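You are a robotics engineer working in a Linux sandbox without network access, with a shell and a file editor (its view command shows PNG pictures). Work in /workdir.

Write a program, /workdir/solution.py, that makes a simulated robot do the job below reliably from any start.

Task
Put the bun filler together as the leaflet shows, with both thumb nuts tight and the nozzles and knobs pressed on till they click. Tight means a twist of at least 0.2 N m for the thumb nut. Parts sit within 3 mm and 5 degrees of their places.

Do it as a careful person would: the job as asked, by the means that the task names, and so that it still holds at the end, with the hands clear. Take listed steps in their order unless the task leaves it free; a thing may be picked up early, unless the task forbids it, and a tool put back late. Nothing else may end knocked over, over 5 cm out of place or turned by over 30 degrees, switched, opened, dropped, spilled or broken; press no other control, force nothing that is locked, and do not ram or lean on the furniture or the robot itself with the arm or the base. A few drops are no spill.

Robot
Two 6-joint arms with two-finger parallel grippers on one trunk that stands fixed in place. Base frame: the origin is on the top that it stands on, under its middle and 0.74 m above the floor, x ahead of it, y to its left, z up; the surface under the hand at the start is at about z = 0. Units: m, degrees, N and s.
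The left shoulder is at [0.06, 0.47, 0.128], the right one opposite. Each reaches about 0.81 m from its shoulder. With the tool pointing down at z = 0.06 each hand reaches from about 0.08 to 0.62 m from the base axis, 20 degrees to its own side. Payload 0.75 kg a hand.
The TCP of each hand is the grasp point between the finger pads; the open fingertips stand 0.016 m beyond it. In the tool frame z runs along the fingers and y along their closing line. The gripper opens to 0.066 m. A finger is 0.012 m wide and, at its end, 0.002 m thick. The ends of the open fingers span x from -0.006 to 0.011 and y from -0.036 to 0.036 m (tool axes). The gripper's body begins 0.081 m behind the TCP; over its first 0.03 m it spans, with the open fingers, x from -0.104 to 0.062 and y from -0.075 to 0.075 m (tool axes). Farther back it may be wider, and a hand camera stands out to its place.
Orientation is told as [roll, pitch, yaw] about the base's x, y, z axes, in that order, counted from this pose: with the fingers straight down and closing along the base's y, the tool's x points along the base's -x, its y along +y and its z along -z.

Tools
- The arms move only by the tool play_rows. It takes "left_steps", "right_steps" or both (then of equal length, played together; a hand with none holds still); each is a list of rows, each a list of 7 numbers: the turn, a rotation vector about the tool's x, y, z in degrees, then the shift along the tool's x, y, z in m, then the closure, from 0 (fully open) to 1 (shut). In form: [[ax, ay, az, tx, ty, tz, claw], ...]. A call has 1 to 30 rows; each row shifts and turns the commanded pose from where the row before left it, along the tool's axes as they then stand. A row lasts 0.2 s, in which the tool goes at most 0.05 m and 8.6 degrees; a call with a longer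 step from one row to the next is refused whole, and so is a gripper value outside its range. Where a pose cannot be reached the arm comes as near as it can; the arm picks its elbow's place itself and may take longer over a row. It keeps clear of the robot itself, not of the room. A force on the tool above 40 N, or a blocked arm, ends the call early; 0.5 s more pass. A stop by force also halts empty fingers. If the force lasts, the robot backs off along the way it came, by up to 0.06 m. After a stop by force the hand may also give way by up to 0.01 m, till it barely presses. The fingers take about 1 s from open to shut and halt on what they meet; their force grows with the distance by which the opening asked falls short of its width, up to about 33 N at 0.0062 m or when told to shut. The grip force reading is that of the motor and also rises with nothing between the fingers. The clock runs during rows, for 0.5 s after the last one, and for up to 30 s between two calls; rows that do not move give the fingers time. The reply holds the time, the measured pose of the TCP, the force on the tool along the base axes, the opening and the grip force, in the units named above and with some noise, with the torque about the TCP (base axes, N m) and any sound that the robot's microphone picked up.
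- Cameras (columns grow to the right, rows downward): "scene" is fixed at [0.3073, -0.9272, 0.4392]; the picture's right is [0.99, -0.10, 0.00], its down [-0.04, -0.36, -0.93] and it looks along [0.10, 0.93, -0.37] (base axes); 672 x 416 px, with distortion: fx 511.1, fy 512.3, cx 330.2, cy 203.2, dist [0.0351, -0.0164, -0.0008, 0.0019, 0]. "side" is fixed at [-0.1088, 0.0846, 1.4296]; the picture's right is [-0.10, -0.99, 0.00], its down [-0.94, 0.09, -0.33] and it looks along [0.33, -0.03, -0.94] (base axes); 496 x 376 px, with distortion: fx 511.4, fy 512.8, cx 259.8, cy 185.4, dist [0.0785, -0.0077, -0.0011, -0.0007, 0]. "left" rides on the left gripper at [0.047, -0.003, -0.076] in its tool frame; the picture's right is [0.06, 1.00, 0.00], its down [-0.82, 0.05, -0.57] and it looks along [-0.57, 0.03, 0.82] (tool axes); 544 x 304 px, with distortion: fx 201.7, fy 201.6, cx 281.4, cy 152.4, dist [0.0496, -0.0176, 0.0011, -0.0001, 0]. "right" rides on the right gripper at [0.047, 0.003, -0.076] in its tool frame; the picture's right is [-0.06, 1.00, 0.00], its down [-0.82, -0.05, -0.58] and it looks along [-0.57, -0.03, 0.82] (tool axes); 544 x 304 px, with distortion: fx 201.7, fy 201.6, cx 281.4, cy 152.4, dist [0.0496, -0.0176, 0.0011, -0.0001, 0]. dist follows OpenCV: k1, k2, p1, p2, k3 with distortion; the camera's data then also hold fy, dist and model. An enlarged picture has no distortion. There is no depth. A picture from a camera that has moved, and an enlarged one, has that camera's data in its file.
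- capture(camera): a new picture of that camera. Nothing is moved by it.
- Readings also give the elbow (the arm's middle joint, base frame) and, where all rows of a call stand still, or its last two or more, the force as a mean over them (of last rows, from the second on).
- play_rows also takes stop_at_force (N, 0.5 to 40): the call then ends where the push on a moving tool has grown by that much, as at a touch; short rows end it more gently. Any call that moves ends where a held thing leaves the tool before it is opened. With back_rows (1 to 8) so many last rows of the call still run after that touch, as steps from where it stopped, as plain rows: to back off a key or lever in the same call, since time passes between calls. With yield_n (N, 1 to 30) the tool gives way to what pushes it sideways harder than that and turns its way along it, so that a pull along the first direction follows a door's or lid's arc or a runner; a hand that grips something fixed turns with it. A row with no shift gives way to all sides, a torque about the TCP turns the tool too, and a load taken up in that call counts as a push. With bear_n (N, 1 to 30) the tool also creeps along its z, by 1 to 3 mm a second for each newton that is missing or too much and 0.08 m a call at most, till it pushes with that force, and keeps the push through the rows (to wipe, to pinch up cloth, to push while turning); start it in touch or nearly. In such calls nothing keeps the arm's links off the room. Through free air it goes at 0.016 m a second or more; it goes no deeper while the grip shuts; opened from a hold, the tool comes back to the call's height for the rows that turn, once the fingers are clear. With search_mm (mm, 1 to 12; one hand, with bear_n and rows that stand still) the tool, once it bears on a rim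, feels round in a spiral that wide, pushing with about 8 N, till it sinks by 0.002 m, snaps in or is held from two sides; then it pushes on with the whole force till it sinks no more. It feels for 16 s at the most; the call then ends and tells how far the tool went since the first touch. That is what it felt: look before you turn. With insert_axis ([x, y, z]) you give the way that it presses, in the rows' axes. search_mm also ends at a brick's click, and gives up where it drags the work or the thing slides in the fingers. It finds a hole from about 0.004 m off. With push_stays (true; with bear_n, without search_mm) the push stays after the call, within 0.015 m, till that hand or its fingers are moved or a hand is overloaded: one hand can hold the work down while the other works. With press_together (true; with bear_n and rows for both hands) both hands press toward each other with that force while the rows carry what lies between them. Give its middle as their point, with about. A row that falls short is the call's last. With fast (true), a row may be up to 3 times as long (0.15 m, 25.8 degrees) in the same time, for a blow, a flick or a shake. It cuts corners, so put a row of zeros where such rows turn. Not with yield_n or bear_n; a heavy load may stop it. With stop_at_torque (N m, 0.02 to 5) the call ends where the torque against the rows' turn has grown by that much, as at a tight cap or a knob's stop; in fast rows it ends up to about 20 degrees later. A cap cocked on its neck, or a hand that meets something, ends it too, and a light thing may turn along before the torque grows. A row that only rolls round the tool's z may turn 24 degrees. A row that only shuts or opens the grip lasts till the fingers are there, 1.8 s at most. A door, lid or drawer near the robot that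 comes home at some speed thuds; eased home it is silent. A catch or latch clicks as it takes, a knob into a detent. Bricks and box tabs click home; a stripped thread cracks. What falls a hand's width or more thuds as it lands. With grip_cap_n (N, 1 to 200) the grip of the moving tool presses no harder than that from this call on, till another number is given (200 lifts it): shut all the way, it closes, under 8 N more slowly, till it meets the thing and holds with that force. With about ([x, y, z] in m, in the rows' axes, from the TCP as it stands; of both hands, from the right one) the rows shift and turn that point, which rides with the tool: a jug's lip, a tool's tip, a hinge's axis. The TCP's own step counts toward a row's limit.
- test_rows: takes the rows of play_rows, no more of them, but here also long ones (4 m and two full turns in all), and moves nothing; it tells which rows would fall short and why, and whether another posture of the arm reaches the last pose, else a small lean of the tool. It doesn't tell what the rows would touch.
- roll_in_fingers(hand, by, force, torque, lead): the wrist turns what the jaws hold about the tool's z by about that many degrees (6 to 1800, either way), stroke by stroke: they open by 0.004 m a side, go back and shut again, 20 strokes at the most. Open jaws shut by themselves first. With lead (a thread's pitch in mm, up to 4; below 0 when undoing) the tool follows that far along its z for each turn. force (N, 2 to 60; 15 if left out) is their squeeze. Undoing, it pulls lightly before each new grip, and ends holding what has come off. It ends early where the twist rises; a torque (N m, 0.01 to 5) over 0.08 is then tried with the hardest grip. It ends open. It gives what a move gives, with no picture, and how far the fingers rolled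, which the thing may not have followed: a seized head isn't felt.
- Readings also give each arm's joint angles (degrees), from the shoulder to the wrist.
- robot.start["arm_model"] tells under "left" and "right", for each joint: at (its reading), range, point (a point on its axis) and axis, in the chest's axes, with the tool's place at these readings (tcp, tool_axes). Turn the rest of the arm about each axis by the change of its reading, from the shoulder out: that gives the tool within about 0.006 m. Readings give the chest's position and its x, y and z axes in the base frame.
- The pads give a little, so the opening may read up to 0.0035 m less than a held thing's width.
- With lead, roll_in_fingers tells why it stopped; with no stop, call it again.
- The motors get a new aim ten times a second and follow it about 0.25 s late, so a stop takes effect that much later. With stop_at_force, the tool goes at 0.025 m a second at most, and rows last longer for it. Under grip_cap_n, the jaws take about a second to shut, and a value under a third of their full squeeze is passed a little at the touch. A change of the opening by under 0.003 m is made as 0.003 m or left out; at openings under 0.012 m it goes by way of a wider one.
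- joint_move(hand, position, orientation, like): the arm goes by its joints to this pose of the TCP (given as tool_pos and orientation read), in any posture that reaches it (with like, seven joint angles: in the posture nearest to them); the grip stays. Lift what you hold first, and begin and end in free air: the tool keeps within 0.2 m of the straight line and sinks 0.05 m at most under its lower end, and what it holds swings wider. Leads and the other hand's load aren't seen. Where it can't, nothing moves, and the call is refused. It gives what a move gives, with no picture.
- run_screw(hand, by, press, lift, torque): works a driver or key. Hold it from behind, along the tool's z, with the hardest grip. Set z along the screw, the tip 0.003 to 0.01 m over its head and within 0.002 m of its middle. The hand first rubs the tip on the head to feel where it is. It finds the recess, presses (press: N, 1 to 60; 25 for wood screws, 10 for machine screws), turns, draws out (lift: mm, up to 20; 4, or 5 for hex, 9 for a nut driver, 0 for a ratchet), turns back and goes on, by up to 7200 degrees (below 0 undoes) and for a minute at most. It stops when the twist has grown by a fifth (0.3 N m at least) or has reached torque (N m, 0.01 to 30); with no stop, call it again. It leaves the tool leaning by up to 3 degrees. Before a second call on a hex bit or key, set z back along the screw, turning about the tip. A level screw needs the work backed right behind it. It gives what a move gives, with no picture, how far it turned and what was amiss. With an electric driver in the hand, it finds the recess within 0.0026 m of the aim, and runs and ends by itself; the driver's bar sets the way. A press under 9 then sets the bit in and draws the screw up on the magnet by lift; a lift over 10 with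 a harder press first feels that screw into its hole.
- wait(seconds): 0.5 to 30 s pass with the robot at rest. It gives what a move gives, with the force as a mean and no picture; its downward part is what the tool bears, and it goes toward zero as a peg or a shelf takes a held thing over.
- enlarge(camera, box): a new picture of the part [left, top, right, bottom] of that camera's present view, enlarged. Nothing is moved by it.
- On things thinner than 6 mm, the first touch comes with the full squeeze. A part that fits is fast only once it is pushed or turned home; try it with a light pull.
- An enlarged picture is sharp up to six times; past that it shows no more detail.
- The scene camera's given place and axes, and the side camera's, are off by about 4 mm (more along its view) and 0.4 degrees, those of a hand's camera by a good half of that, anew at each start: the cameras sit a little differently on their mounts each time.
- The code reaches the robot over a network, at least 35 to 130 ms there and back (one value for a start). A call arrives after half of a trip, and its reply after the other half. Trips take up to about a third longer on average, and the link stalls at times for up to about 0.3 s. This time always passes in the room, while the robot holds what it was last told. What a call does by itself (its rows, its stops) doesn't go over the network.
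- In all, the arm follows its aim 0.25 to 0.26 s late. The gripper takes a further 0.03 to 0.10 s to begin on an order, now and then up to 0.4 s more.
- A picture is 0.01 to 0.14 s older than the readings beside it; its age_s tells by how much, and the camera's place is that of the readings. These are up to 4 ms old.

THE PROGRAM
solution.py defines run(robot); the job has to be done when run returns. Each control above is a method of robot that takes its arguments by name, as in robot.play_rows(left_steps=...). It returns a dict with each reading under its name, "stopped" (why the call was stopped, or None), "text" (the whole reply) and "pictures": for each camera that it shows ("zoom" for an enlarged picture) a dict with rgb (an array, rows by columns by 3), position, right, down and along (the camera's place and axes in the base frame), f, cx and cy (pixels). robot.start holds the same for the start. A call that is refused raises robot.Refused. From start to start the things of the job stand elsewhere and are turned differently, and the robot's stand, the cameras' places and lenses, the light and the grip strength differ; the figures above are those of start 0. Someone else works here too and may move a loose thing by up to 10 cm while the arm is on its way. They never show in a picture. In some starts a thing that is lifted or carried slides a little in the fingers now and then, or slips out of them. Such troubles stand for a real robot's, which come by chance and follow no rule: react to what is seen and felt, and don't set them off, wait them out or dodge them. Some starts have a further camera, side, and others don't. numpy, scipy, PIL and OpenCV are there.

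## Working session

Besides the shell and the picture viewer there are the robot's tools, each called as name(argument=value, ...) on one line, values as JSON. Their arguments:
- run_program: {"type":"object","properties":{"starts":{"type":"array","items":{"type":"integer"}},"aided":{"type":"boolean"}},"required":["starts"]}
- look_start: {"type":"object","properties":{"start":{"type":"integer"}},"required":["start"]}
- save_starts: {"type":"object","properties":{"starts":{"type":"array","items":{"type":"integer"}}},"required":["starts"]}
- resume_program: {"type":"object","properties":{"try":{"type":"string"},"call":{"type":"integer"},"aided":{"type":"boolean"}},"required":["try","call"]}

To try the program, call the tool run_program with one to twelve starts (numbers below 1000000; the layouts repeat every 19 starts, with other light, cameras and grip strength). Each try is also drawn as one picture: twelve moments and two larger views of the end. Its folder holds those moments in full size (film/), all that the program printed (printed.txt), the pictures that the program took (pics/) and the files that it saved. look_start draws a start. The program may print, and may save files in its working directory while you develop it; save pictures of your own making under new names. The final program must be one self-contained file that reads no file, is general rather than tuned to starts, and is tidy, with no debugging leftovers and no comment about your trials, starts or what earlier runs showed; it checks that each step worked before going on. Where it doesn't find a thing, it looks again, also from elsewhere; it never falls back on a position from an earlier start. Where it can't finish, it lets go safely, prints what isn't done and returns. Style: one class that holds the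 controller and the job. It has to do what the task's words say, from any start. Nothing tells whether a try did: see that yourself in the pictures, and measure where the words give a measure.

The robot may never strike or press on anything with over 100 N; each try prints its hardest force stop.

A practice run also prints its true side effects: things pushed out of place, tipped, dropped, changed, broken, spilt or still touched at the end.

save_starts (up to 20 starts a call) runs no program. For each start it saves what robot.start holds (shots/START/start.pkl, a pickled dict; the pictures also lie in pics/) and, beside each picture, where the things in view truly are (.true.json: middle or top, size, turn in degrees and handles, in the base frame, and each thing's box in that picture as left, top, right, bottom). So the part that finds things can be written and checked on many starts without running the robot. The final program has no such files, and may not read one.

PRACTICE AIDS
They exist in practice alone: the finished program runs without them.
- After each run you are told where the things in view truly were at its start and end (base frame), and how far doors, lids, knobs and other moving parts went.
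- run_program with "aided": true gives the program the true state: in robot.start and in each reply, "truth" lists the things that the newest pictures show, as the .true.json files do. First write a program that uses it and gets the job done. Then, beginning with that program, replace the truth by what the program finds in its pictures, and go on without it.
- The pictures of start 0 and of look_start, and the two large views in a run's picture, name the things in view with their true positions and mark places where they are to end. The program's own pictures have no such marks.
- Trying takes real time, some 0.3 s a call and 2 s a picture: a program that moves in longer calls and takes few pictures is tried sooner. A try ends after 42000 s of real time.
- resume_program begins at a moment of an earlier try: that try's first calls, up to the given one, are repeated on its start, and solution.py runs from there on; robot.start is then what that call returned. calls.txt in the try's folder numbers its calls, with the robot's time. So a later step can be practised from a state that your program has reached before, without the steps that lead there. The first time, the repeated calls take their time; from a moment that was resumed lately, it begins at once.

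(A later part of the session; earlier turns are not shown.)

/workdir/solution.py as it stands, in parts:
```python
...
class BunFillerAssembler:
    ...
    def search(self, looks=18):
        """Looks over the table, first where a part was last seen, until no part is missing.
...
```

```bash
cd /workdir; for d in runs/073_*; do echo "== $d"; grep -E "MODE|PRESS|PLACED|PRINT|STOP" $d/log.txt | sed 's/clicked False truth//; s/valve//g' | cut -c1-230; done
```

```text
== runs/073_start1146
[154 314s] MODE hard
[171 334s]   PRESS 27 False 6:0.1,0.4,0.1/7 6:0.1,0.4,0.0/10 9:-0.2,0.6,-0.6/10 12:-0.3,0.6,-0.7/13 15:-0.3,0.7,-0.7/16 18:-0.5,0.6,-2.7/19 18:-0.5,0.6,-3.1/18 21:-0.4,0.6,-3.2/21 24:-0.4,0.8,-3.5/25 27:-0.5,0.9,-3.5/27 0:-0.3,0.6
[177 341s] PLACED inlet  [-0.3  0.4 -0.2  1.2 -0.6 -0. ]  inlet  [0.426, 0.032, 0.047] [0.036, 0.059] tilt 1
[193 359s] STOP stopped in row 2 (left hand): the force on the tool passed its limit at 40 N (the readings are from after the 
[194 360s]   PRESS 27 False 6:0.4,-0.8,0.6/7 9:0.1,-0.6,0.7/11 12:0.1,-0.6,0.6/21 15:0.2,-0.6,0.6/17 18:0.2,-0.6,0.6/21 21:0.2,-0.6,0.6/23 24:0.2,-0.5,0.6/26 27:-0.9,-1.9,0.7/4 0:-0.9,-1.8,0.6/3
[199 366s] PLACED inlet  [-0.4  0.4 -0.1  1.3 -1.2  0. ]  inlet  [0.426, 0.032, 0.047] [0.036, 0.059] tilt 2
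[199 366s] PRINT review
[203 369s] PLACED inlet  [-0.4  0.5 -0.1  1.4 -1.2  0. ]  inlet  [0.426, 0.032, 0.047] [0.036, 0.059] tilt 2
[218 386s]   PRESS 27 False 6:0.8,-0.1,0.5/7 9:0.8,-0.0,0.4/19 12:0.7,-0.1,0.4/17 15:0.6,-0.1,0.4/20 18:0.6,-0.1,0.4/24 21:0.5,-0.1,0.3/27 24:0.5,-0.1,0.3/28 27:0.5,-0.0,0.3/32 0:-0.3,0.5,0.5/5
[223 392s] PLACED inlet  [-0.4  0.4 -0.2  1.3 -1.   0. ]  inlet  [0.426, 0.032, 0.047] [0.036, 0.059] tilt 2
[223 392s] PRINT reviewed
[232 404s] MODE soft
[249 427s]   PRESS 15 False 6:-0.1,0.4,1.8/14 9:-0.2,0.6,1.4/14 12:-0.5,0.6,-0.9/13 12:-0.5,0.6,-0.9/13 15:-0.6,0.6,-1.0/20 0:-0.4,0.5,-1.1/13
[255 438s] PLACED inlet  [ 0.1  0.   0.2  0.6  0.1 -0. ]  inlet  [0.429, -0.023, 0.047] [0.036, 0.058] tilt 0
[271 460s]   PRESS 27 False 6:0.7,0.4,2.1/12 9:0.7,0.3,2.1/20 12:0.3,-0.3,2.3/13 15:0.2,-0.4,2.3/22 18:0.1,-0.5,2.3/18 21:-0.1,-0.7,2.4/22 24:-0.2,-0.8,2.4/26 27:-0.3,-0.8,2.4/29 0:0.3,0.2,1.8/12
[276 466s] PLACED inlet  [ 0.   0.4 -0.2  1.2  1.4 -0. ]  inlet  [0.428, -0.023, 0.047] [0.036, 0.058] tilt 1
[286 482s] MODE soft
[303 506s]   PRESS 15 False 6:0.7,-0.1,1.7/10 9:0.7,-0.1,1.7/18 12:0.7,-0.1,1.6/18 15:0.7,-0.1,1.4/18 0:0.7,-0.2,1.4/10
[309 513s] PLACED outlet  [-0.2 -0.2  2.2 -0.6  1.3 -0. ]  outlet  [0.371, 0.028, 0.048] [0.037, 0.06] tilt 2
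[325 532s]   PRESS 27 False 6:0.8,0.6,1.7/9 9:-0.0,1.8,0.7/14 12:-0.1,1.7,0.6/16 15:0.0,1.6,0.6/21 18:0.6,0.8,0.2/22 21:0.6,0.8,0.2/24 24:0.7,0.8,0.2/25 27:0.7,0.8,0.1/38 0:0.5,0.7,0.3/14
[330 537s] PLACED outlet  [ 0.   0.   1.1  0.5 -0.   0. ]  outlet  [0.371, 0.028, 0.047] [0.036, 0.058] tilt 0
[341 551s] MODE hard
[358 571s]   PRESS 27 False 6:0.2,-0.3,0.9/5 9:-0.1,0.6,-0.6/11 9:0.3,0.8,-1.3/10 12:0.3,0.8,-1.4/14 15:0.2,0.8,-1.4/13 18:0.1,1.0,-1.5/17 21:-0.4,1.2,-3.5/17 21:-0.4,1.3,-3.5/19 24:-0.5,1.4,-3.6/22 27:-0.4,1.4,-3.7/25 0:-0.4,1.0,
[364 577s] PLACED outlet  [ 0.2 -0.6 -0.1 -0.  -0.4  0. ]  outlet  [0.372, -0.024, 0.047] [0.036, 0.058] tilt 0
[380 600s]   PRESS 27 False 6:-0.2,-0.5,0.6/14 9:-0.2,-0.5,0.6/12 12:-0.2,-0.5,0.6/14 15:-0.3,-0.5,0.6/17 18:-0.1,-0.3,0.6/21 21:-0.1,-0.3,0.5/25 24:-0.1,-0.3,0.5/28 27:-0.0,-0.2,0.5/30 0:0.0,-0.2,0.5/15
[385 606s] PLACED outlet  [-1.  -0.4 -0.1  0.7 -0.5 -0. ]  outlet  [0.373, -0.024, 0.047] [0.036, 0.058] tilt 0
== runs/073_start1158
[129 283s] MODE soft
[142 301s]   PRESS 15 False 6:0.4,1.0,1.2/8 9:0.4,1.0,1.1/14 12:0.2,1.0,-0.1/19 15:0.1,0.9,-0.2/18 0:-0.3,0.6,-0.1/3
[148 307s] PLACED inlet  [-0.4 -0.2  0.7  0.4  0.1  0. ]  inlet  [0.41, -0.054, 0.047] [0.036, 0.058] tilt 1
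[164 325s]   PRESS 27 False 6:-0.1,0.6,0.8/18 9:-0.1,0.6,0.7/15 12:-0.0,0.6,0.7/14 15:-0.1,0.6,0.6/17 18:-0.2,0.6,0.6/18 21:-0.1,0.7,0.5/27 24:-0.2,0.6,0.6/32 27:-0.2,0.5,0.5/29 0:-0.2,0.5,0.8/5
[169 330s] PLACED inlet  [-0.4 -0.1  0.3  0.7  0.5  0. ]  inlet  [0.41, -0.054, 0.047] [0.036, 0.058] tilt 0
[178 351s] MODE hard
[200 378s]   PRESS 27 False 6:-0.9,-0.6,0.4/14 9:-0.8,-0.6,0.3/14 12:-1.1,-0.7,-0.1/14 15:-1.2,-0.9,-0.3/22 18:-1.3,-0.8,-0.3/23 21:-1.4,-0.9,-0.4/24 24:-1.4,-0.9,-0.4/25 27:-1.5,-1.0,-0.5/31 0:-1.0,-0.7,-0.3/12
[206 384s] PLACED inlet  [ 0.2  0.2 -0.4  0.2  0.2 -0. ]  inlet  [0.41, -0.109, 0.047] [0.036, 0.058] tilt 0
[223 402s]   PRESS 27 False 6:0.3,0.2,0.9/10 9:0.3,0.2,0.9/10 12:0.4,0.3,0.8/16 15:0.4,0.3,0.7/17 18:0.4,0.3,0.7/25 21:0.4,0.3,0.6/28 24:0.4,0.3,0.6/26 27:0.3,0.3,0.6/30 0:0.4,0.2,0.9/5
[228 407s] PLACED inlet  [-0.1 -0.1 -0.7 -0.   0.3  0. ]  inlet  [0.41, -0.109, 0.047] [0.036, 0.058] tilt 0
[237 419s] MODE soft
[252 437s]   PRESS 15 False 6:1.2,1.1,1.9/7 9:0.8,1.0,1.6/11 12:0.4,0.3,0.2/16 15:0.3,0.3,-0.2/12 0:0.5,0.1,-0.2/5
[258 443s] PLACED outlet  [ 0.   0.   0.9 -0.4  0.1  0. ]  outlet  [0.353, -0.055, 0.048] [0.037, 0.06] tilt 2
[274 461s]   PRESS 27 False 6:-0.4,-0.7,-0.9/8 9:-0.4,-0.4,-1.0/15 12:-0.5,0.2,-1.5/15 15:-0.3,0.2,-1.6/18 18:-0.0,0.0,-1.7/21 21:-0.3,-0.2,-1.7/27 24:-0.3,-0.2,-1.8/24 27:-0.4,-0.2,-1.8/28 0:-0.4,-0.1,-1.5/12
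[279 466s] PLACED outlet  [-0.1  0.  -0.1  0.4 -0.1 -0. ]  outlet  [0.353, -0.055, 0.047] [0.036, 0.058] tilt 1
[304 508s] MODE hard
[320 529s]   PRESS 27 False 6:0.2,1.0,0.5/6 9:0.1,0.8,0.2/11 12:-0.4,-0.1,-0.7/13 15:-0.4,-0.2,-1.0/19 18:-0.4,-0.3,-1.2/22 21:-0.7,-0.5,-1.6/20 24:-0.8,-0.7,-2.3/22 27:-0.8,-0.7,-5.2/27 0:-0.7,-0.7,-5.1/9
[326 535s] PLACED outlet  [-0.1  0.  -0.4  0.1  0.1  0. ]  outlet  [0.354, -0.109, 0.047] [0.036, 0.058] tilt 0
[342 553s]   PRESS 27 False 6:1.0,0.1,-1.6/14 6:0.9,0.2,-1.6/15 9:0.9,0.2,-1.6/11 12:0.9,0.2,-1.6/19 15:0.9,0.2,-1.6/20 18:0.8,0.2,-1.6/19 21:0.8,0.3,-1.8/24 24:0.8,0.3,-1.8/31 27:0.8,0.3,-1.8/33 0:-1.0,-1.2,-1.5/2
[347 558s] PLACED outlet  [-0.1  0.  -0.4  0.1  0.2  0. ]  outlet  [0.354, -0.109, 0.047] [0.036, 0.058] tilt 0
== runs/073_start952
[133 264s] MODE hard
[150 286s]   PRESS 27 False 6:0.5,0.5,1.3/8 9:0.4,0.3,1.3/13 12:0.3,-0.1,0.4/14 15:0.3,-0.2,0.4/24 18:0.3,-0.3,0.4/22 21:0.3,-0.3,0.4/22 24:-0.0,-0.7,-0.1/22 27:-0.2,-0.7,-0.1/24 0:-0.4,-0.3,-0.5/10
[156 292s] PLACED inlet  [-0.2 -0.4  0.5 -1.  -0.8 -0. ]  inlet  [0.43, -0.056, 0.047] [0.036, 0.058] tilt 0
[171 309s]   PRESS 27 False 6:1.0,-0.3,1.3/11 9:1.0,-0.4,1.2/18 12:1.0,-0.4,1.3/16 15:0.9,-0.6,1.3/16 18:0.9,-0.8,1.5/26 21:0.8,-1.0,1.5/26 24:0.3,-1.3,1.7/25 27:-0.4,-1.9,1.7/23 0:-0.6,-1.4,1.4/10
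[176 315s] PLACED inlet  [-0.2 -0.4 -0.3 -0.5 -1.1 -0. ]  inlet  [0.43, -0.057, 0.048] [0.036, 0.059] tilt 3
[186 329s] MODE soft
[198 345s]   PRESS 15 False 6:0.2,-0.1,1.3/6 9:-0.0,0.1,0.5/11 12:-0.0,0.2,0.4/15 15:-0.1,0.1,0.2/20 0:0.0,0.3,0.6/12
[204 351s] PLACED inlet  [ 0.5 -0.3  0.6 -0.4 -0.4 -0. ]  inlet  [0.436, -0.002, 0.047] [0.036, 0.059] tilt 3
[221 369s]   PRESS 27 False 6:-1.5,1.3,-0.8/4 6:-1.4,1.2,-0.9/8 9:-1.4,0.9,-1.1/13 12:-1.3,0.6,-1.4/15 15:-1.3,0.5,-1.4/18 18:-1.1,0.3,-1.6/20 21:-0.7,0.0,-1.4/22 24:-0.6,-0.2,-1.5/25 27:-0.5,-0.3,-1.6/27 0:-0.9,0.3,-1.0/11
[226 374s] PLACED inlet  [ 0.6 -0.4  0.5 -0.4  0.1  0. ]  inlet  [0.437, -0.002, 0.047] [0.036, 0.058] tilt 0
[236 389s] MODE hard
[259 420s]   PRESS 27 False 6:-0.3,-0.3,2.0/13 9:-0.3,-0.3,2.1/10 12:-0.5,-0.3,1.4/13 15:-0.4,-0.3,0.8/14 18:-0.4,-0.4,0.9/18 21:-0.4,-0.5,0.9/20 24:-0.4,-0.5,0.9/23 27:-1.3,-1.4,-1.1/24 27:-1.1,-1.2,-2.1/25 0:-1.2,-0.7,-2.5/12
[265 425s] PLACED outlet  [-0.1 -0.1 -1.4 -0.3 -0.7  0. ]  outlet  [0.486, -0.063, 0.047] [0.036, 0.058] tilt 0
[280 441s]   PRESS 27 False 6:0.0,0.7,2.8/8 9:0.1,0.7,2.9/11 12:-0.0,0.6,2.9/16 15:0.1,0.5,3.0/14 18:0.1,0.3,2.9/24 21:0.1,0.4,3.0/19 24:0.1,0.3,3.0/26 27:-0.0,0.3,2.9/30 0:-0.4,0.4,2.7/12
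[285 446s] PLACED outlet  [-0.1 -0.1 -2.1 -0.2 -0.7 -0. ]  outlet  [0.486, -0.063, 0.047] [0.036, 0.058] tilt 0
[294 458s] MODE hard
[313 486s]   PRESS 27 False 6:0.6,0.6,1.9/6 9:0.7,0.5,1.8/10 12:0.6,0.3,1.7/12 15:0.5,0.2,1.4/17 18:0.3,0.2,0.6/15 21:0.0,-0.0,0.5/22 24:-0.4,-0.8,-0.1/18 27:-0.7,-1.1,-0.4/20 0:-0.8,-0.6,-0.8/4
[319 491s] PLACED outlet  [ 0.4  0.2 -0.3 -0.6 -0.3  0. ]  outlet  [0.491, -0.009, 0.047] [0.036, 0.059] tilt 1
[337 515s]   PRESS 27 False 6:0.3,0.2,0.7/8 9:0.3,0.1,0.5/11 12:-0.0,0.5,0.4/14 15:-0.1,0.5,0.3/16 18:-0.8,1.2,-0.0/22 21:-0.8,1.3,-0.1/22 24:-0.9,1.2,-0.2/22 27:-0.8,1.1,-0.4/25 0:0.2,0.5,0.2/12
[342 520s] PLACED outlet  [-0.2  0.1 -0.4 -0.7  0.2  0. ]  outlet  [0.491, -0.009, 0.047] [0.036, 0.058] tilt 0
== runs/073_start954
[158 331s] MODE hard
[175 351s]   PRESS 27 False 6:-0.4,0.2,0.4/7 6:-0.4,0.2,0.0/9 9:-0.5,0.2,-0.1/13 12:-0.6,0.4,-0.1/20 15:-0.5,0.4,-0.2/19 18:-0.5,0.5,-0.5/21 21:-0.2,0.3,-2.8/21 21:-0.4,0.2,-3.5/22 24:-0.4,0.2,-3.7/24 27:-0.4,0.2,-3.7/26 0:-0.1,0.
[181 358s] PLACED inlet  [-0.1  0.2  0.1  0.7 -0.1 -0. ]  inlet  [0.415, 0.137, 0.047] [0.036, 0.058] tilt 0
[198 377s]   PRESS 27 False 6:-0.1,-0.1,-0.7/9 6:-0.1,-0.1,-0.7/10 9:-0.1,-0.1,-0.7/10 12:-0.1,-0.1,-0.8/12 15:-0.1,-0.2,-0.8/14 18:-0.1,-0.2,-0.9/23 21:-0.1,-0.2,-0.9/29 24:-0.1,-0.2,-0.9/28 27:-0.1,-0.2,-1.0/31 0:0.0,-0.1,-0.7/8
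[203 383s] PLACED inlet  [-0.1  0.2  0.2  0.8  0.  -0. ]  inlet  [0.415, 0.137, 0.047] [0.036, 0.058] tilt 0
[228 421s] MODE hard
[245 443s]   PRESS 27 False 6:0.3,-0.1,0.4/6 9:0.3,-0.1,0.3/14 12:0.3,-0.2,0.1/19 15:0.4,-0.3,-0.4/19 18:0.2,-0.1,-1.0/22 21:0.2,-0.1,-1.1/22 24:0.2,0.1,-1.5/23 27:0.2,0.7,-3.5/26 27:0.2,0.8,-3.5/25 0:0.3,0.9,-3.3/10
[251 449s] PLACED inlet  [-0.1  0.6  0.3  1.  -0.6  0. ]  inlet  [0.415, 0.083, 0.047] [0.036, 0.058] tilt 0
[267 468s]   PRESS 27 False 6:0.1,-0.4,-1.4/8 6:0.1,-0.4,-1.4/9 9:0.1,-0.4,-1.5/15 12:0.1,-0.4,-1.5/18 15:0.1,-0.5,-1.5/20 18:0.1,-0.5,-1.6/26 21:0.1,-0.5,-1.6/27 24:0.1,-0.5,-1.6/28 27:0.1,-0.5,-1.7/33 0:-0.1,0.0,-1.3/3
[272 473s] PLACED inlet  [-0.1  0.6  0.3  1.1 -0.6  0. ]  inlet  [0.415, 0.083, 0.047] [0.036, 0.058] tilt 0
[291 508s] PRINT Setback: the outlet  is not where it was
[307 533s] MODE soft
[321 552s]   PRESS 15 False 6:-0.5,0.3,2.1/13 9:-0.3,0.6,1.7/15 12:-0.5,0.5,0.5/16 15:-0.5,0.5,0.4/18 0:-0.4,0.5,0.5/8
[327 557s] PLACED outlet  [-0.2  0.1 -1.5  0.5  0.6  0. ]  outlet  [0.359, 0.137, 0.047] [0.036, 0.059] tilt 2
[342 574s]   PRESS 27 False 6:-0.4,0.4,-0.9/13 9:-0.8,0.8,-1.4/12 12:-0.7,0.8,-1.4/16 15:-0.7,0.8,-1.4/18 18:-0.7,0.5,-1.6/20 21:-0.6,0.4,-1.6/24 24:-0.5,0.2,-1.6/27 27:-0.3,0.3,-1.7/29 0:-0.2,0.4,-1.3/14
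[347 579s] PLACED outlet  [-0.2  0.2  0.4 -0.2  0.1  0. ]  outlet  [0.359, 0.137, 0.047] [0.036, 0.059] tilt 1
[372 618s] MODE soft
[384 632s]   PRESS 15 False 6:-0.7,0.3,0.1/6 6:-0.7,0.3,0.1/8 9:-0.1,0.5,-0.6/12 12:-0.1,0.5,-0.7/16 15:-0.1,0.5,-0.7/18 0:0.0,0.5,-0.6/11
[390 638s] PLACED outlet  [-0.1 -0.  -0.2 -0.1  0.7  0. ]  outlet  [0.359, 0.083, 0.047] [0.036, 0.059] tilt 2
[405 656s]   PRESS 27 False 6:-0.1,-0.0,-0.3/10 9:-0.2,-0.0,-0.4/12 12:-0.2,-0.1,-0.4/13 15:-0.3,-0.1,-0.5/17 18:-0.3,-0.1,-0.5/20 21:-0.3,-0.1,-0.5/22 24:-0.2,-0.2,-0.6/24 27:-0.3,-0.2,-0.6/27 0:-0.1,-0.1,-0.3/8
[410 661s] PLACED outlet  [ 0.1 -0.1 -0.9  0.3 -0.1  0. ]  outlet  [0.358, 0.083, 0.047] [0.036, 0.058] tilt 0
== runs/073_start956
[166 373s] MODE soft
[178 391s]   PRESS 15 False 6:-0.0,0.1,2.4/5 9:-0.1,0.2,1.5/8 12:-0.3,0.2,-0.2/13 12:-0.4,0.4,-0.3/12 15:-0.3,0.4,-0.3/15 0:-0.3,0.3,-0.4/12
[184 398s] PLACED inlet  [-0.4  0.1  0.5  0.3  1.   0. ]  inlet  [0.427, 0.031, 0.047] [0.036, 0.059] tilt 2
[199 416s]   PRESS 27 False 6:-0.2,0.3,0.3/13 9:-0.5,0.6,0.3/15 12:-0.5,0.5,0.3/14 15:-0.4,0.5,0.3/16 18:-0.4,0.5,0.2/19 21:-0.4,0.4,0.2/22 24:-0.3,0.3,0.2/23 27:-0.2,0.1,0.1/26 0:-0.3,0.1,0.3/12
[204 422s] PLACED inlet  [-0.3  0.3  0.   1.1 -0.1  0. ]  inlet  [0.427, 0.031, 0.047] [0.036, 0.058] tilt 0
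[213 434s] MODE hard
[229 456s] STOP stopped in row 2 (left hand): the force on the tool passed its limit at 40 N (the readings are from after the 
[230 458s]   PRESS 27 False 6:0.5,0.1,2.2/6 9:-0.0,0.6,1.5/14 12:-0.6,0.8,0.3/13 15:-0.6,0.8,0.1/15 18:-0.8,1.4,-1.4/17 18:-1.0,1.6,-1.8/22 21:-1.1,1.6,-2.4/23 24:-1.2,1.7,-2.5/25 27:-1.2,1.7,-2.6/4 0:-0.9,1.4,-2.4/5
[236 464s] PLACED inlet  [ 0.   0.2 -0.2  0.7 -0.7  0. ]  inlet  [0.428, -0.022, 0.047] [0.036, 0.059] tilt 2
[252 487s]   PRESS 27 False 6:-0.7,1.1,1.7/13 9:-0.5,0.7,1.9/10 12:-0.5,0.6,1.8/14 15:-0.5,0.5,1.8/19 18:-0.9,-0.0,2.0/18 21:-0.9,-0.2,2.0/21 24:-1.0,-0.2,1.9/30 27:-0.9,-0.3,2.0/27 0:-0.9,-0.1,1.8/10
[257 492s] PLACED inlet  [-0.   0.2 -0.2  0.6  1.1 -0. ]  inlet  [0.428, -0.023, 0.047] [0.036, 0.059] tilt 3
[257 492s] PRINT review
[261 495s] PLACED inlet  [-0.   0.2 -0.2  0.7  1.  -0. ]  inlet  [0.428, -0.023, 0.047] [0.036, 0.059] tilt 3
[276 514s]   PRESS 27 False 6:0.4,-0.5,2.0/5 9:0.4,-0.6,1.9/17 12:0.4,-0.6,1.9/12 15:0.4,-0.6,1.9/24 18:0.4,-0.6,1.9/19 21:0.2,-0.7,2.0/20 24:0.2,-0.7,2.0/20 27:0.2,-0.7,2.0/24 0:0.6,-0.0,1.7/14
[281 519s] PLACED inlet  [-0.2  0.1 -0.2  0.6  0.8 -0. ]  inlet  [0.428, -0.023, 0.047] [0.036, 0.058] tilt 1
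[286 528s] PLACED inlet  [-0.4  0.3  0.1  0.8 -0.2 -0. ]  inlet  [0.427, 0.031, 0.047] [0.036, 0.058] tilt 0
[301 546s]   PRESS 27 False 6:1.4,-0.4,0.2/16 9:1.4,-0.4,0.2/13 12:0.7,0.3,0.5/20 15:0.6,0.4,0.5/21 18:-0.6,1.4,0.2/18 21:-0.7,1.5,0.2/20 24:-0.8,1.4,0.2/22 27:-0.6,1.3,0.1/26 0:0.5,0.3,0.3/12
[306 552s] PLACED inlet  [-0.2  0.3  0.   0.7 -1.7 -0. ]  inlet  [0.426, 0.032, 0.048] [0.036, 0.059] tilt 4
[306 552s] PRINT reviewed
[315 570s] MODE soft
[328 591s]   PRESS 15 False 6:-0.2,0.1,0.8/17 9:-0.2,0.1,0.8/14 12:-0.2,0.2,0.7/14 15:-0.6,0.4,0.3/17 0:-0.7,0.4,0.3/8
[334 598s] PLACED outlet  [-0.   0.   0.5  0.1  0.   0. ]  outlet  [0.371, 0.029, 0.047] [0.036, 0.058] tilt 0
[349 617s]   PRESS 27 False 6:-0.0,-0.3,-1.4/17 9:-0.1,-0.2,-1.3/8 12:-0.1,-0.1,-1.3/11 15:-0.1,-0.1,-1.3/14 18:-0.1,-0.1,-1.4/22 21:-0.0,-0.1,-1.4/24 24:-0.0,-0.1,-1.4/23 27:-0.0,-0.1,-1.4/24 0:-0.0,-0.2,-1.4/12
[354 622s] PLACED outlet  [ 0.1  0.1  0.5  0.3 -0.4  0. ]  outlet  [0.371, 0.029, 0.047] [0.036, 0.058] tilt 0
[357 627s] PRINT Setback: the outlet  is not where it was
[377 656s] MODE soft
[389 674s]   PRESS 15 False 6:0.4,-0.0,2.0/7 9:0.1,0.7,1.0/9 12:0.1,0.9,-1.4/11 12:0.1,0.9,-1.5/12 15:0.1,1.0,-1.5/15 0:0.1,0.8,-1.5/8
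[395 680s] PLACED outlet  [ 0.1 -0.3 -0.4 -0.3 -0.3 -0. ]  outlet  [0.372, -0.024, 0.047] [0.036, 0.058] tilt 0
[411 704s]   PRESS 27 False 6:-0.6,0.7,-0.1/6 9:-0.6,0.7,-0.2/10 12:-0.6,0.8,-0.2/17 15:-0.6,0.8,-0.2/15 18:-0.6,0.8,-0.2/19 21:-0.6,0.8,-0.2/25 24:-0.6,0.8,-0.2/28 27:-0.6,0.8,-0.2/32 0:-0.7,0.7,-0.3/14
[416 710s] PLACED outlet  [-0.8 -0.4  0.3  0.4 -0.4 -0. ]  outlet  [0.373, -0.024, 0.047] [0.036, 0.058] tilt 0
== runs/073_start957
[137 290s] MODE soft
[148 305s]   PRESS 15 False 6:-0.6,-0.0,0.5/6 9:-0.5,0.0,-0.3/10 12:-0.6,-0.1,-0.4/14 15:-0.6,-0.1,-0.5/20 0:-0.5,-0.0,-0.3/12
[154 312s] PLACED inlet  [-0.  -0.1  0.2  0.  -0.5 -0. ]  inlet  [0.385, -0.041, 0.047] [0.036, 0.059] tilt 2
[170 330s]   PRESS 27 False 6:0.8,-0.5,-0.2/11 6:0.7,-0.6,-0.3/14 9:0.5,-0.7,-0.4/13 12:0.5,-0.7,-0.5/13 15:0.5,-0.7,-0.6/16 18:0.5,-0.6,-0.6/18 21:0.5,-0.5,-1.0/26 24:0.5,-0.5,-1.0/27 27:0.4,-0.5,-1.1/25 0:0.6,-0.6,-0.7/12
[175 335s] PLACED inlet  [-0.   0.1 -0.2  0.5  0.1  0. ]  inlet  [0.385, -0.041, 0.047] [0.036, 0.058] tilt 0
[200 377s] MODE hard
[216 395s]   PRESS 27 False 6:0.3,0.1,0.9/8 9:-0.3,-0.3,-0.3/11 12:-0.3,-0.3,-0.3/14 15:-0.4,-0.3,-0.4/16 18:-0.4,-0.3,-0.5/21 21:-0.4,-0.4,-0.4/24 24:-0.3,-0.3,-0.5/27 27:-0.3,-0.3,-3.6/25 27:-0.3,-0.4,-3.6/25 0:-0.1,-0.3,-3.3/10
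[222 401s] PLACED inlet  [ 0.4  0.4 -0.1  0.8  0.1  0. ]  inlet  [0.388, -0.095, 0.047] [0.036, 0.058] tilt 0
[237 418s]   PRESS 27 False 6:-0.4,0.1,-0.8/8 9:-0.4,0.1,-0.7/12 12:-0.4,0.1,-0.8/17 15:-0.4,0.1,-0.8/18 18:-0.4,0.2,-0.8/18 21:-0.4,0.2,-0.9/32 24:-0.4,0.2,-0.9/24 27:-0.4,0.2,-0.9/27 0:-0.3,0.2,-0.7/13
[242 424s] PLACED inlet  [ 0.4  0.4 -0.   0.9  0.2  0. ]  inlet  [0.388, -0.095, 0.047] [0.036, 0.058] tilt 0
[252 439s] MODE soft
[263 454s]   PRESS 15 False 6:-0.1,0.3,0.9/12 9:-0.1,0.3,0.9/12 12:-0.2,0.3,0.8/15 15:-0.2,0.3,0.8/18 0:-0.1,0.2,1.0/14
[269 460s] PLACED outlet  [-0.4  0.3  1.2 -0.   0.3  0. ]  outlet  [0.329, -0.044, 0.047] [0.036, 0.059] tilt 3
[285 482s]   PRESS 27 False 6:-1.5,0.5,-1.0/9 9:-1.9,0.8,-1.5/11 12:-2.1,0.9,-1.6/14 15:-2.0,0.9,-1.6/16 18:-2.0,0.9,-1.6/20 21:-1.9,0.9,-1.6/27 24:-1.8,0.9,-1.7/29 27:-1.9,0.9,-1.7/27 0:-1.8,0.9,-1.4/13
[290 488s] PLACED outlet  [ 0.2  0.4  0.3  0.5  0.4 -0. ]  outlet  [0.329, -0.044, 0.047] [0.036, 0.058] tilt 0
[315 530s] MODE soft
[327 546s]   PRESS 15 False 6:0.9,1.4,1.5/8 9:0.5,0.6,1.0/12 12:0.6,0.5,0.4/19 15:0.3,0.3,-0.6/17 0:0.4,0.2,-0.5/3
[333 553s] PLACED outlet  [-0.  -0.2  0.2 -0.1 -0.3 -0. ]  outlet  [0.332, -0.098, 0.047] [0.036, 0.059] tilt 1
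[348 570s]   PRESS 27 False 6:-1.5,0.2,-0.6/9 9:-1.6,0.2,-0.6/11 12:-1.5,0.5,-0.5/14 15:-1.4,0.5,-0.7/18 18:-1.3,0.5,-0.7/21 21:-1.3,0.5,-0.7/29 24:-1.2,0.5,-0.8/28 27:-1.2,0.5,-0.8/28 0:-1.1,0.5,-0.6/12
[353 575s] PLACED outlet  [-0.2 -0.1 -0.3  0.4  0.2  0. ]  outlet  [0.332, -0.098, 0.047] [0.036, 0.058] tilt 0
== runs/073_start963
[138 297s] MODE soft
[154 321s]   PRESS 15 False 6:0.5,0.2,2.1/13 9:0.5,0.1,2.0/13 12:0.4,0.3,0.7/19 15:0.4,0.2,0.3/18 0:0.4,0.2,0.1/3
[160 327s] PLACED inlet  [ 0.   0.   1.2  0.1  0.  -0. ]  inlet  [0.415, -0.063, 0.048] [0.036, 0.059] tilt 2
[178 348s]   PRESS 27 False 6:-0.2,0.6,1.7/10 9:-1.0,0.5,1.0/13 12:-1.0,0.5,0.9/14 15:-0.7,0.3,0.8/23 18:-0.7,0.4,0.7/18 21:-0.7,0.3,0.6/20 24:-0.7,0.3,0.6/23 27:-0.6,0.1,0.7/25 0:-0.5,0.1,0.9/12
[183 353s] PLACED inlet  [ 0.   0.2  0.4  0.8  0.3 -0. ]  inlet  [0.415, -0.063, 0.047] [0.036, 0.058] tilt 0
[193 365s] MODE hard
[213 390s]   PRESS 27 False 6:-1.0,-0.5,1.8/11 9:-0.8,-0.3,1.6/11 12:-0.8,-0.4,1.5/14 15:-0.8,-0.4,1.2/16 18:-1.2,-0.5,0.6/19 21:-1.8,-0.9,-0.7/21 24:-1.8,-1.0,-0.8/25 27:-1.9,-1.1,-0.9/28 0:-1.3,-0.9,-0.8/12
[219 396s] PLACED inlet  [ 0.2  0.3 -0.4  0.9  0.2 -0. ]  inlet  [0.415, -0.118, 0.047] [0.036, 0.058] tilt 0
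[235 414s]   PRESS 27 False 6:0.6,-0.1,0.4/15 9:0.6,-0.1,0.4/13 12:0.6,-0.2,0.3/14 15:0.6,-0.2,0.4/15 18:0.6,-0.2,0.3/22 21:0.6,-0.1,0.3/20 24:0.7,-0.1,0.2/30 27:0.6,-0.1,0.2/35 0:0.6,-0.2,0.4/12
[240 420s] PLACED inlet  [-0.2 -0.2 -0.6  0.3  0.3  0. ]  inlet  [0.415, -0.118, 0.047] [0.036, 0.058] tilt 0
[249 434s] MODE soft
[266 456s]   PRESS 15 False 6:0.3,0.5,1.5/8 9:0.2,0.4,1.4/16 12:0.0,0.1,-0.3/13 12:-0.0,0.0,-0.2/15 15:-0.0,0.1,-0.3/19 0:0.1,-0.0,-0.4/6
[272 462s] PLACED outlet  [-0.3 -0.4  0.9  0.5  0.2  0. ]  outlet  [0.358, -0.064, 0.048] [0.037, 0.059] tilt 0
[287 480s] STOP stopped in row 2 (right hand): the force on the tool passed its limit at 40 N (the readings are from after the
[288 481s]   PRESS 27 False 6:-1.8,-0.4,0.1/8 9:-1.9,-0.5,0.1/10 12:-1.5,-1.0,-0.8/14 15:-1.4,-0.9,-0.8/18 18:-1.0,-0.3,-0.7/23 21:-0.7,-0.1,-0.8/24 24:-0.6,0.1,-0.8/28 27:0.6,-0.2,-0.6/1 0:0.5,-0.1,-0.5/6
[293 487s] PLACED outlet  [-0.6 -0.2  1.   0.5 -0.2  0. ]  outlet  [0.359, -0.063, 0.047] [0.036, 0.059] tilt 2
[293 487s] PRINT review
[297 489s] PLACED outlet  [-0.5 -0.2  1.   0.5 -0.2 -0. ]  outlet  [0.359, -0.063, 0.047] [0.036, 0.059] tilt 2
[312 507s]   PRESS 27 False 6:0.9,0.1,-0.4/11 9:0.7,0.1,-0.4/13 12:0.6,-0.1,-0.6/17 15:0.5,-0.1,-0.7/18 18:0.6,-0.1,-0.7/21 21:0.5,-0.0,-0.8/27 24:0.5,-0.0,-0.8/29 27:0.5,-0.0,-0.8/31 0:0.6,-0.1,-0.6/8
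[317 512s] PLACED outlet  [-0.6 -0.1  0.6  0.9  0.5  0. ]  outlet  [0.359, -0.063, 0.047] [0.036, 0.058] tilt 0
[321 516s] PLACED inlet  [ 0.2  0.3 -0.4  0.7  0.1 -0. ]  inlet  [0.415, -0.118, 0.047] [0.036, 0.058] tilt 0
[337 534s]   PRESS 27 False 6:0.4,-1.2,0.1/14 9:0.4,-1.3,0.1/10 12:0.5,-1.2,0.1/14 15:0.5,-1.2,0.1/17 18:0.5,-1.2,-0.0/20 21:0.5,-1.1,-0.0/28 24:0.6,-1.0,0.0/24 27:0.6,-0.9,-0.0/27 0:0.7,-0.9,0.3/12
[342 540s] PLACED inlet  [-0.2 -0.1 -0.4  0.3  0.3  0. ]  inlet  [0.415, -0.118, 0.047] [0.036, 0.058] tilt 0
[346 543s] PLACED inlet  [-0.1  0.3  0.1  0.7  0.9  0. ]  inlet  [0.415, -0.063, 0.047] [0.036, 0.058] tilt 0
[362 562s]   PRESS 27 False 6:-0.6,0.5,0.2/13 6:-0.6,0.4,0.2/15 9:-0.6,0.3,0.1/16 12:-0.6,0.3,0.2/14 15:-0.7,0.3,0.1/15 18:-0.6,0.3,0.1/18 21:-0.6,0.3,0.0/20 24:-0.6,0.4,0.0/23 27:-0.6,0.4,-0.1/33 0:-0.5,0.4,0.2/13
[367 567s] PLACED inlet  [ 0.   0.3  0.3  1.   0.5 -0. ]  inlet  [0.415, -0.063, 0.047] [0.036, 0.058] tilt 0
[367 567s] PRINT reviewed
[392 613s] MODE hard
[407 632s]   PRESS 27 False 6:0.8,0.2,0.3/11 9:0.3,-0.4,-0.6/10 12:0.4,-0.4,-1.2/14 15:0.4,-0.4,-1.3/17 18:0.1,-0.7,-1.8/19 21:-0.2,-0.6,-1.9/20 24:-0.4,-1.3,-4.9/21 0:-0.3,-1.3,-4.9/6
[413 639s] PLACED outlet  [ 0.4  0.3 -0.3  0.5  0.2 -0. ]  outlet  [0.359, -0.118, 0.047] [0.036, 0.058] tilt 0
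[428 657s]   PRESS 27 False 6:0.2,-0.4,-0.9/10 9:0.2,-0.5,-0.9/12 12:0.2,-0.4,-0.9/16 15:0.2,-0.4,-0.9/16 18:0.2,-0.4,-0.9/20 21:0.2,-0.3,-1.0/26 24:0.2,-0.3,-1.0/27 27:0.2,-0.2,-1.0/30 0:0.2,-0.3,-0.8/8
[433 662s] PLACED outlet  [ 0.3  0.3 -0.3  0.4  0.3 -0. ]  outlet  [0.359, -0.118, 0.047] [0.036, 0.058] tilt 0
== runs/073_start964
[130 284s] PRINT Setback: the inlet  is not where it was
[147 313s] MODE soft
[158 330s]   PRESS 15 False 6:0.3,0.7,1.2/7 9:0.1,0.9,0.7/12 12:0.1,0.9,0.6/20 15:0.1,1.0,0.6/20 0:0.0,0.9,0.5/13
[164 336s] PLACED inlet  [-0.2 -0.   1.1 -0.3  0.8  0. ]  inlet  [0.409, 0.0, 0.047] [0.036, 0.059] tilt 3
[179 353s]   PRESS 27 False 6:0.0,0.9,0.8/9 9:0.0,1.0,0.8/13 12:0.1,1.0,0.7/16 15:0.1,1.0,0.7/15 18:0.1,0.9,0.7/19 21:0.1,0.9,0.7/23 24:0.2,0.9,0.7/24 27:0.2,0.9,0.6/30 0:0.1,0.8,0.7/12
[184 358s] PLACED inlet  [-0.   0.   0.2  0.6 -0.   0. ]  inlet  [0.409, 0.0, 0.047] [0.036, 0.058] tilt 0
[208 400s] MODE hard
[224 420s]   PRESS 27 False 6:0.4,-0.4,0.8/7 9:0.2,-1.0,0.1/9 12:0.2,-1.1,-0.0/16 15:0.1,-1.2,-0.0/17 18:0.2,-1.2,-0.0/20 21:0.2,-1.1,-0.0/23 24:0.2,-1.0,-1.0/24 27:0.3,-0.8,-2.8/26 27:0.3,-0.7,-2.9/26 0:0.3,0.0,-3.1/12
[230 427s] PLACED inlet  [0.4 0.4 0.  0.4 0.4 0. ]  inlet  [0.411, -0.055, 0.047] [0.036, 0.058] tilt 0
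[245 444s] STOP stopped in row 2 (right hand): the force on the tool passed its limit at 40 N (the readings are from after the
[246 446s]   PRESS 27 False 6:1.2,0.2,1.5/13 9:1.3,0.2,1.5/10 12:1.2,0.1,1.5/17 15:1.3,0.1,1.5/20 18:1.2,-0.0,1.4/27 21:1.2,-0.1,1.4/29 24:1.2,-0.2,1.4/32 27:1.0,0.1,1.6/1 0:-0.9,-0.3,1.7/-1
[251 451s] PLACED inlet  [ 0.4  0.4 -0.2  0.5  0.5  0. ]  inlet  [0.411, -0.055, 0.047] [0.036, 0.058] tilt 0
[251 451s] PRINT review
[255 454s] PLACED inlet  [ 0.4  0.4 -0.2  0.5  0.5  0. ]  inlet  [0.411, -0.055, 0.047] [0.036, 0.058] tilt 0
[271 473s]   PRESS 27 False 6:-0.1,-0.4,-0.0/14 6:-0.0,-0.4,-0.0/14 9:-0.0,-0.4,-0.0/14 12:0.1,-0.4,-0.0/17 15:0.1,-0.4,-0.0/16 18:0.1,-0.5,-0.1/24 21:0.1,-0.5,-0.1/22 24:0.2,-0.5,-0.1/24 27:0.2,-0.5,-0.1/27 0:-0.0,-0.3,-0.1/14
[276 479s] PLACED inlet  [ 0.4  0.4 -0.1  0.5  0.4 -0. ]  inlet  [0.411, -0.055, 0.047] [0.036, 0.058] tilt 0
[281 488s] PLACED inlet  [-0.4  0.2 -0.2  0.5 -0.1  0. ]  inlet  [0.409, 0.0, 0.047] [0.036, 0.058] tilt 0
[296 506s]   PRESS 27 False 6:0.9,0.2,0.8/8 9:0.9,0.3,0.7/12 12:0.9,0.2,0.8/20 15:0.9,0.3,0.8/23 18:0.4,0.8,0.4/21 21:0.3,0.9,0.3/24 24:0.4,0.9,0.2/26 27:0.2,1.0,0.3/24 0:0.7,0.3,0.7/12
[301 511s] PLACED inlet  [-0.   0.1 -0.2  0.9 -0.3  0. ]  inlet  [0.409, 0.0, 0.047] [0.036, 0.058] tilt 1
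[301 511s] PRINT reviewed
[311 527s] MODE soft
[323 542s]   PRESS 15 False 6:0.9,0.1,-1.5/7 6:0.9,0.0,-1.7/10 9:0.6,-0.2,-2.1/11 12:0.5,-0.3,-2.5/20 15:0.5,-0.3,-2.5/18 0:0.3,-0.1,-2.5/6
[329 548s] PLACED outlet  [ 0.1  0.4  0.4 -0.9  0.4  0. ]  outlet  [0.353, -0.002, 0.047] [0.036, 0.059] tilt 2
[345 567s]   PRESS 27 False 6:-0.8,-0.2,-1.4/4 6:-0.8,-0.2,-1.4/7 9:-0.7,-0.2,-1.4/14 12:-0.5,0.0,-1.5/14 15:-0.5,-0.0,-1.5/16 18:-0.5,-0.1,-1.4/18 21:-0.4,0.0,-1.4/21 24:-0.2,-0.3,-1.6/34 27:-0.2,-0.2,-1.5/26 0:-0.5,-0.1,-1.6/14
[350 573s] PLACED outlet  [ 0.   0.5  0.1 -0.3  0.7 -0. ]  outlet  [0.353, -0.003, 0.047] [0.036, 0.058] tilt 0
[360 587s] MODE hard
[376 607s]   PRESS 27 False 6:1.2,-1.2,2.1/13 9:0.7,-0.0,0.2/9 9:0.7,0.1,0.2/14 12:0.7,0.1,0.1/17 15:0.7,0.2,0.0/20 18:0.1,1.3,-1.2/20 21:0.2,1.3,-1.2/18 24:0.0,1.5,-1.3/22 27:0.0,1.6,-1.2/27 0:-0.0,1.3,-1.4/12
[382 614s] PLACED outlet  [ 0.1 -0.4 -0.1 -0.2 -0.1 -0. ]  outlet  [0.355, -0.056, 0.047] [0.036, 0.058] tilt 0
[399 638s]   PRESS 27 False 6:0.7,-0.2,-1.7/9 6:0.7,-0.2,-1.7/12 9:0.7,-0.2,-1.7/13 12:0.7,-0.3,-1.7/18 15:0.8,-0.3,-1.7/18 18:0.8,-0.4,-1.7/22 21:0.8,-0.4,-1.7/21 24:0.8,-0.4,-1.7/24 27:0.9,-0.4,-1.7/25 0:0.6,-0.2,-1.8/11
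[404 644s] PLACED outlet  [-0.6 -0.3  0.3  0.3 -0.2 -0. ]  outlet  [0.355, -0.056, 0.047] [0.036, 0.058] tilt 0
```

```bash
cd /workdir && cp dev/final_068.py solution.py && cat runs/05[24]_*/log.txt runs/060_*/log.txt runs/06[3-6]_*/log.txt | grep -h "PLACED" | sed 's/.*PLACED //' | python -c "
import sys,re,numpy as np,collections
R=collections.defaultdict(list)
for l in sys.stdin:
    m=re.search(r'(.*?) \[(.*?)\]',l); R[m.group(1)].append([float(x) for x in m.group(2).split()])
for k,v in R.items():
    v=np.array(v); print(f'{k:14s}',len(v),'z pct',np.percentile(v[:,2],[5,25,50,75,90,97,100]).round(1),'tilt',np.percentile(np.hypot(v[:,3],v[:,4]),[50,90,97,100]).round(1))
"; sed -n 452,480p solution.py; grep -n "force" src/h_handling.py src/b_parts.py; cat dev/ed.py
```

```text
inlet valve    72 z pct [-0.5 -0.   0.5  1.   1.3  1.5  1.6] tilt [0.6 1.1 1.6 2.9]
outlet valve   74 z pct [-0.8 -0.3  0.2  0.9  1.1  1.5  1.6] tilt [0.6 1.  2.5 6.6]
barrel         72 z pct [-1.9 -1.3 -1.  -0.5  0.3  0.9  1.1] tilt [0.4 0.9 1.2 1.7]
clamp plate    36 z pct [-1.4 -0.6 -0.2  0.5  0.8  1.4  2. ] tilt [0.5 0.8 1.  1.3]
thumb nut      144 z pct [ 0.1  0.7  4.8  8.4  9.1  9.9 10.2] tilt [0.9 1.3 1.6 2.2]
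piston         72 z pct [-2.1 -0.4  0.3  0.8  1.1  1.3  1.4] tilt [0.6 1.4 1.8 2.1]
rod guide      77 z pct [-1.7 -1.1 -0.6  0.   0.7  3.8  5.7] tilt [0.6 1.1 1.5 4.6]
push bar       37 z pct [-1.  -0.5  0.4  0.8  1.4  1.8  2. ] tilt [0.8 1.9 2.1 2.1]
knob           84 z pct [-1.2 -0.3  0.3  1.   1.9  2.9  3.2] tilt [0.6 1.1 1.8 2.7]
nozzle         71 z pct [-1.  -0.2  0.   0.4  0.7  1.3  1.5] tilt [1.2 2.2 3.1 4.4]
lid            36 z pct [-3.  -1.9 -1.   0.5  1.4  2.1  4.4] tilt [0.6 1.  1.1 1.3]

def steps(name, places, height, gate, over=0, finish="set", mate=None, aside=0):
    """Steps of the leaflet, in mm.

    The part's foot ends at height over the table, has a narrow fit to find at gate and has to be brought in above
    over.  The mate is the part that it meets at the gate; one that would hide its mates is lined up from aside.
    """
    return [Record(kind=KINDS[name], seat=shift(x * MM, y * MM, height * MM), finish=finish, mate=mate,
                   gate=(gate - height) * MM, over=(max(over, gate) - height) * MM, aside=aside * MM)
            for x, y in places]


MIDDLE = [tuple(np.mean(INLETS, 0))]
STEPS = (steps("inlet valve", INLETS, DECK, 44) + steps("outlet valve", OUTLETS, DECK, 44)
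         + steps("barrel", INLETS, DECK, 44, 58)
         + steps("clamp plate", MIDDLE, 43, 106, mate="barrel")
         + steps("thumb nut", STUDS, 52, 68, finish="screw")
         + steps("piston", INLETS, 64, 106, mate="barrel")
         + steps("rod guide", INLETS, 100, 127.5, 152, mate="piston")
         + steps("push bar", MIDDLE, 127.5, 152, mate="piston", aside=36)
         + steps("knob", INLETS, 142.5, 152, finish="click", mate="piston")
         + steps("nozzle", OUTLETS, DECK, 44, 58, finish="click")
         + steps("lid", [HOPPER], 143.5, 151))
THREAD_PITCH, THREAD_LENGTH, LAST_TURNS, TIGHT = 1.25 * MM, 8 * MM, 2.8 * MM, 0.25
NUT_OPENING = KINDS["thumb nut"].width + 7 * MM
CATCH_HEIGHT, ATTEMPTS = 3 * MM, 14


# ---------------------------------------------------------------- seeing
src/h_handling.py:208:    def press(self, hand, home, force, floor=-4 * MM):
src/h_handling.py:209:        """Pushes the tool toward home, harder while nothing gives, and eases off at that force, a click or the floor.
src/h_handling.py:214:        while push < force + 3 and height > floor and not self.clicked:
src/h_handling.py:215:            if not self.follow(hand, [joints_for(hand, shift(*aim, max(height - MM, 0)) @ home)], min(push, force)):
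src/h_handling.py:229:    def sink(self, hand, seat, bottom, force):
src/h_handling.py:242:                    self.press(hand, home, force, floor)
src/h_handling.py:267:                force = 27 if step.finish == "click" else 6 if kind.top is None else 15
src/h_handling.py:268:                self.press(hand, self.holding_at(hand, aim), force)
src/h_handling.py:280:    def press_top(self, thing, step, force):
src/h_handling.py:294:        self.press(hand, seat @ touch, force)
src/h_handling.py:386:        for force in (24, 27, 30, None):
src/h_handling.py:396:            if force and step.finish == "screw" and miss[Z] < THREAD_LENGTH + 3 * MM:
src/h_handling.py:398:            elif force and thing.kind.top is not None and miss[Z] < step.gate and (upright or force < 25):
src/h_handling.py:399:                self.press_top(thing, step, force)
def sub(p,a,b,n=1):
    p='/workdir/src/'+[f for f in __import__('os').listdir('/workdir/src') if f.startswith(p+'_')][0] if len(p)==1 else p
    s=open(p).read(); assert s.count(a)>=1,(p,a); assert n!=1 or s.count(a)==1,(p,a,s.count(a)); open(p,'w').write(s.replace(a,b))
```

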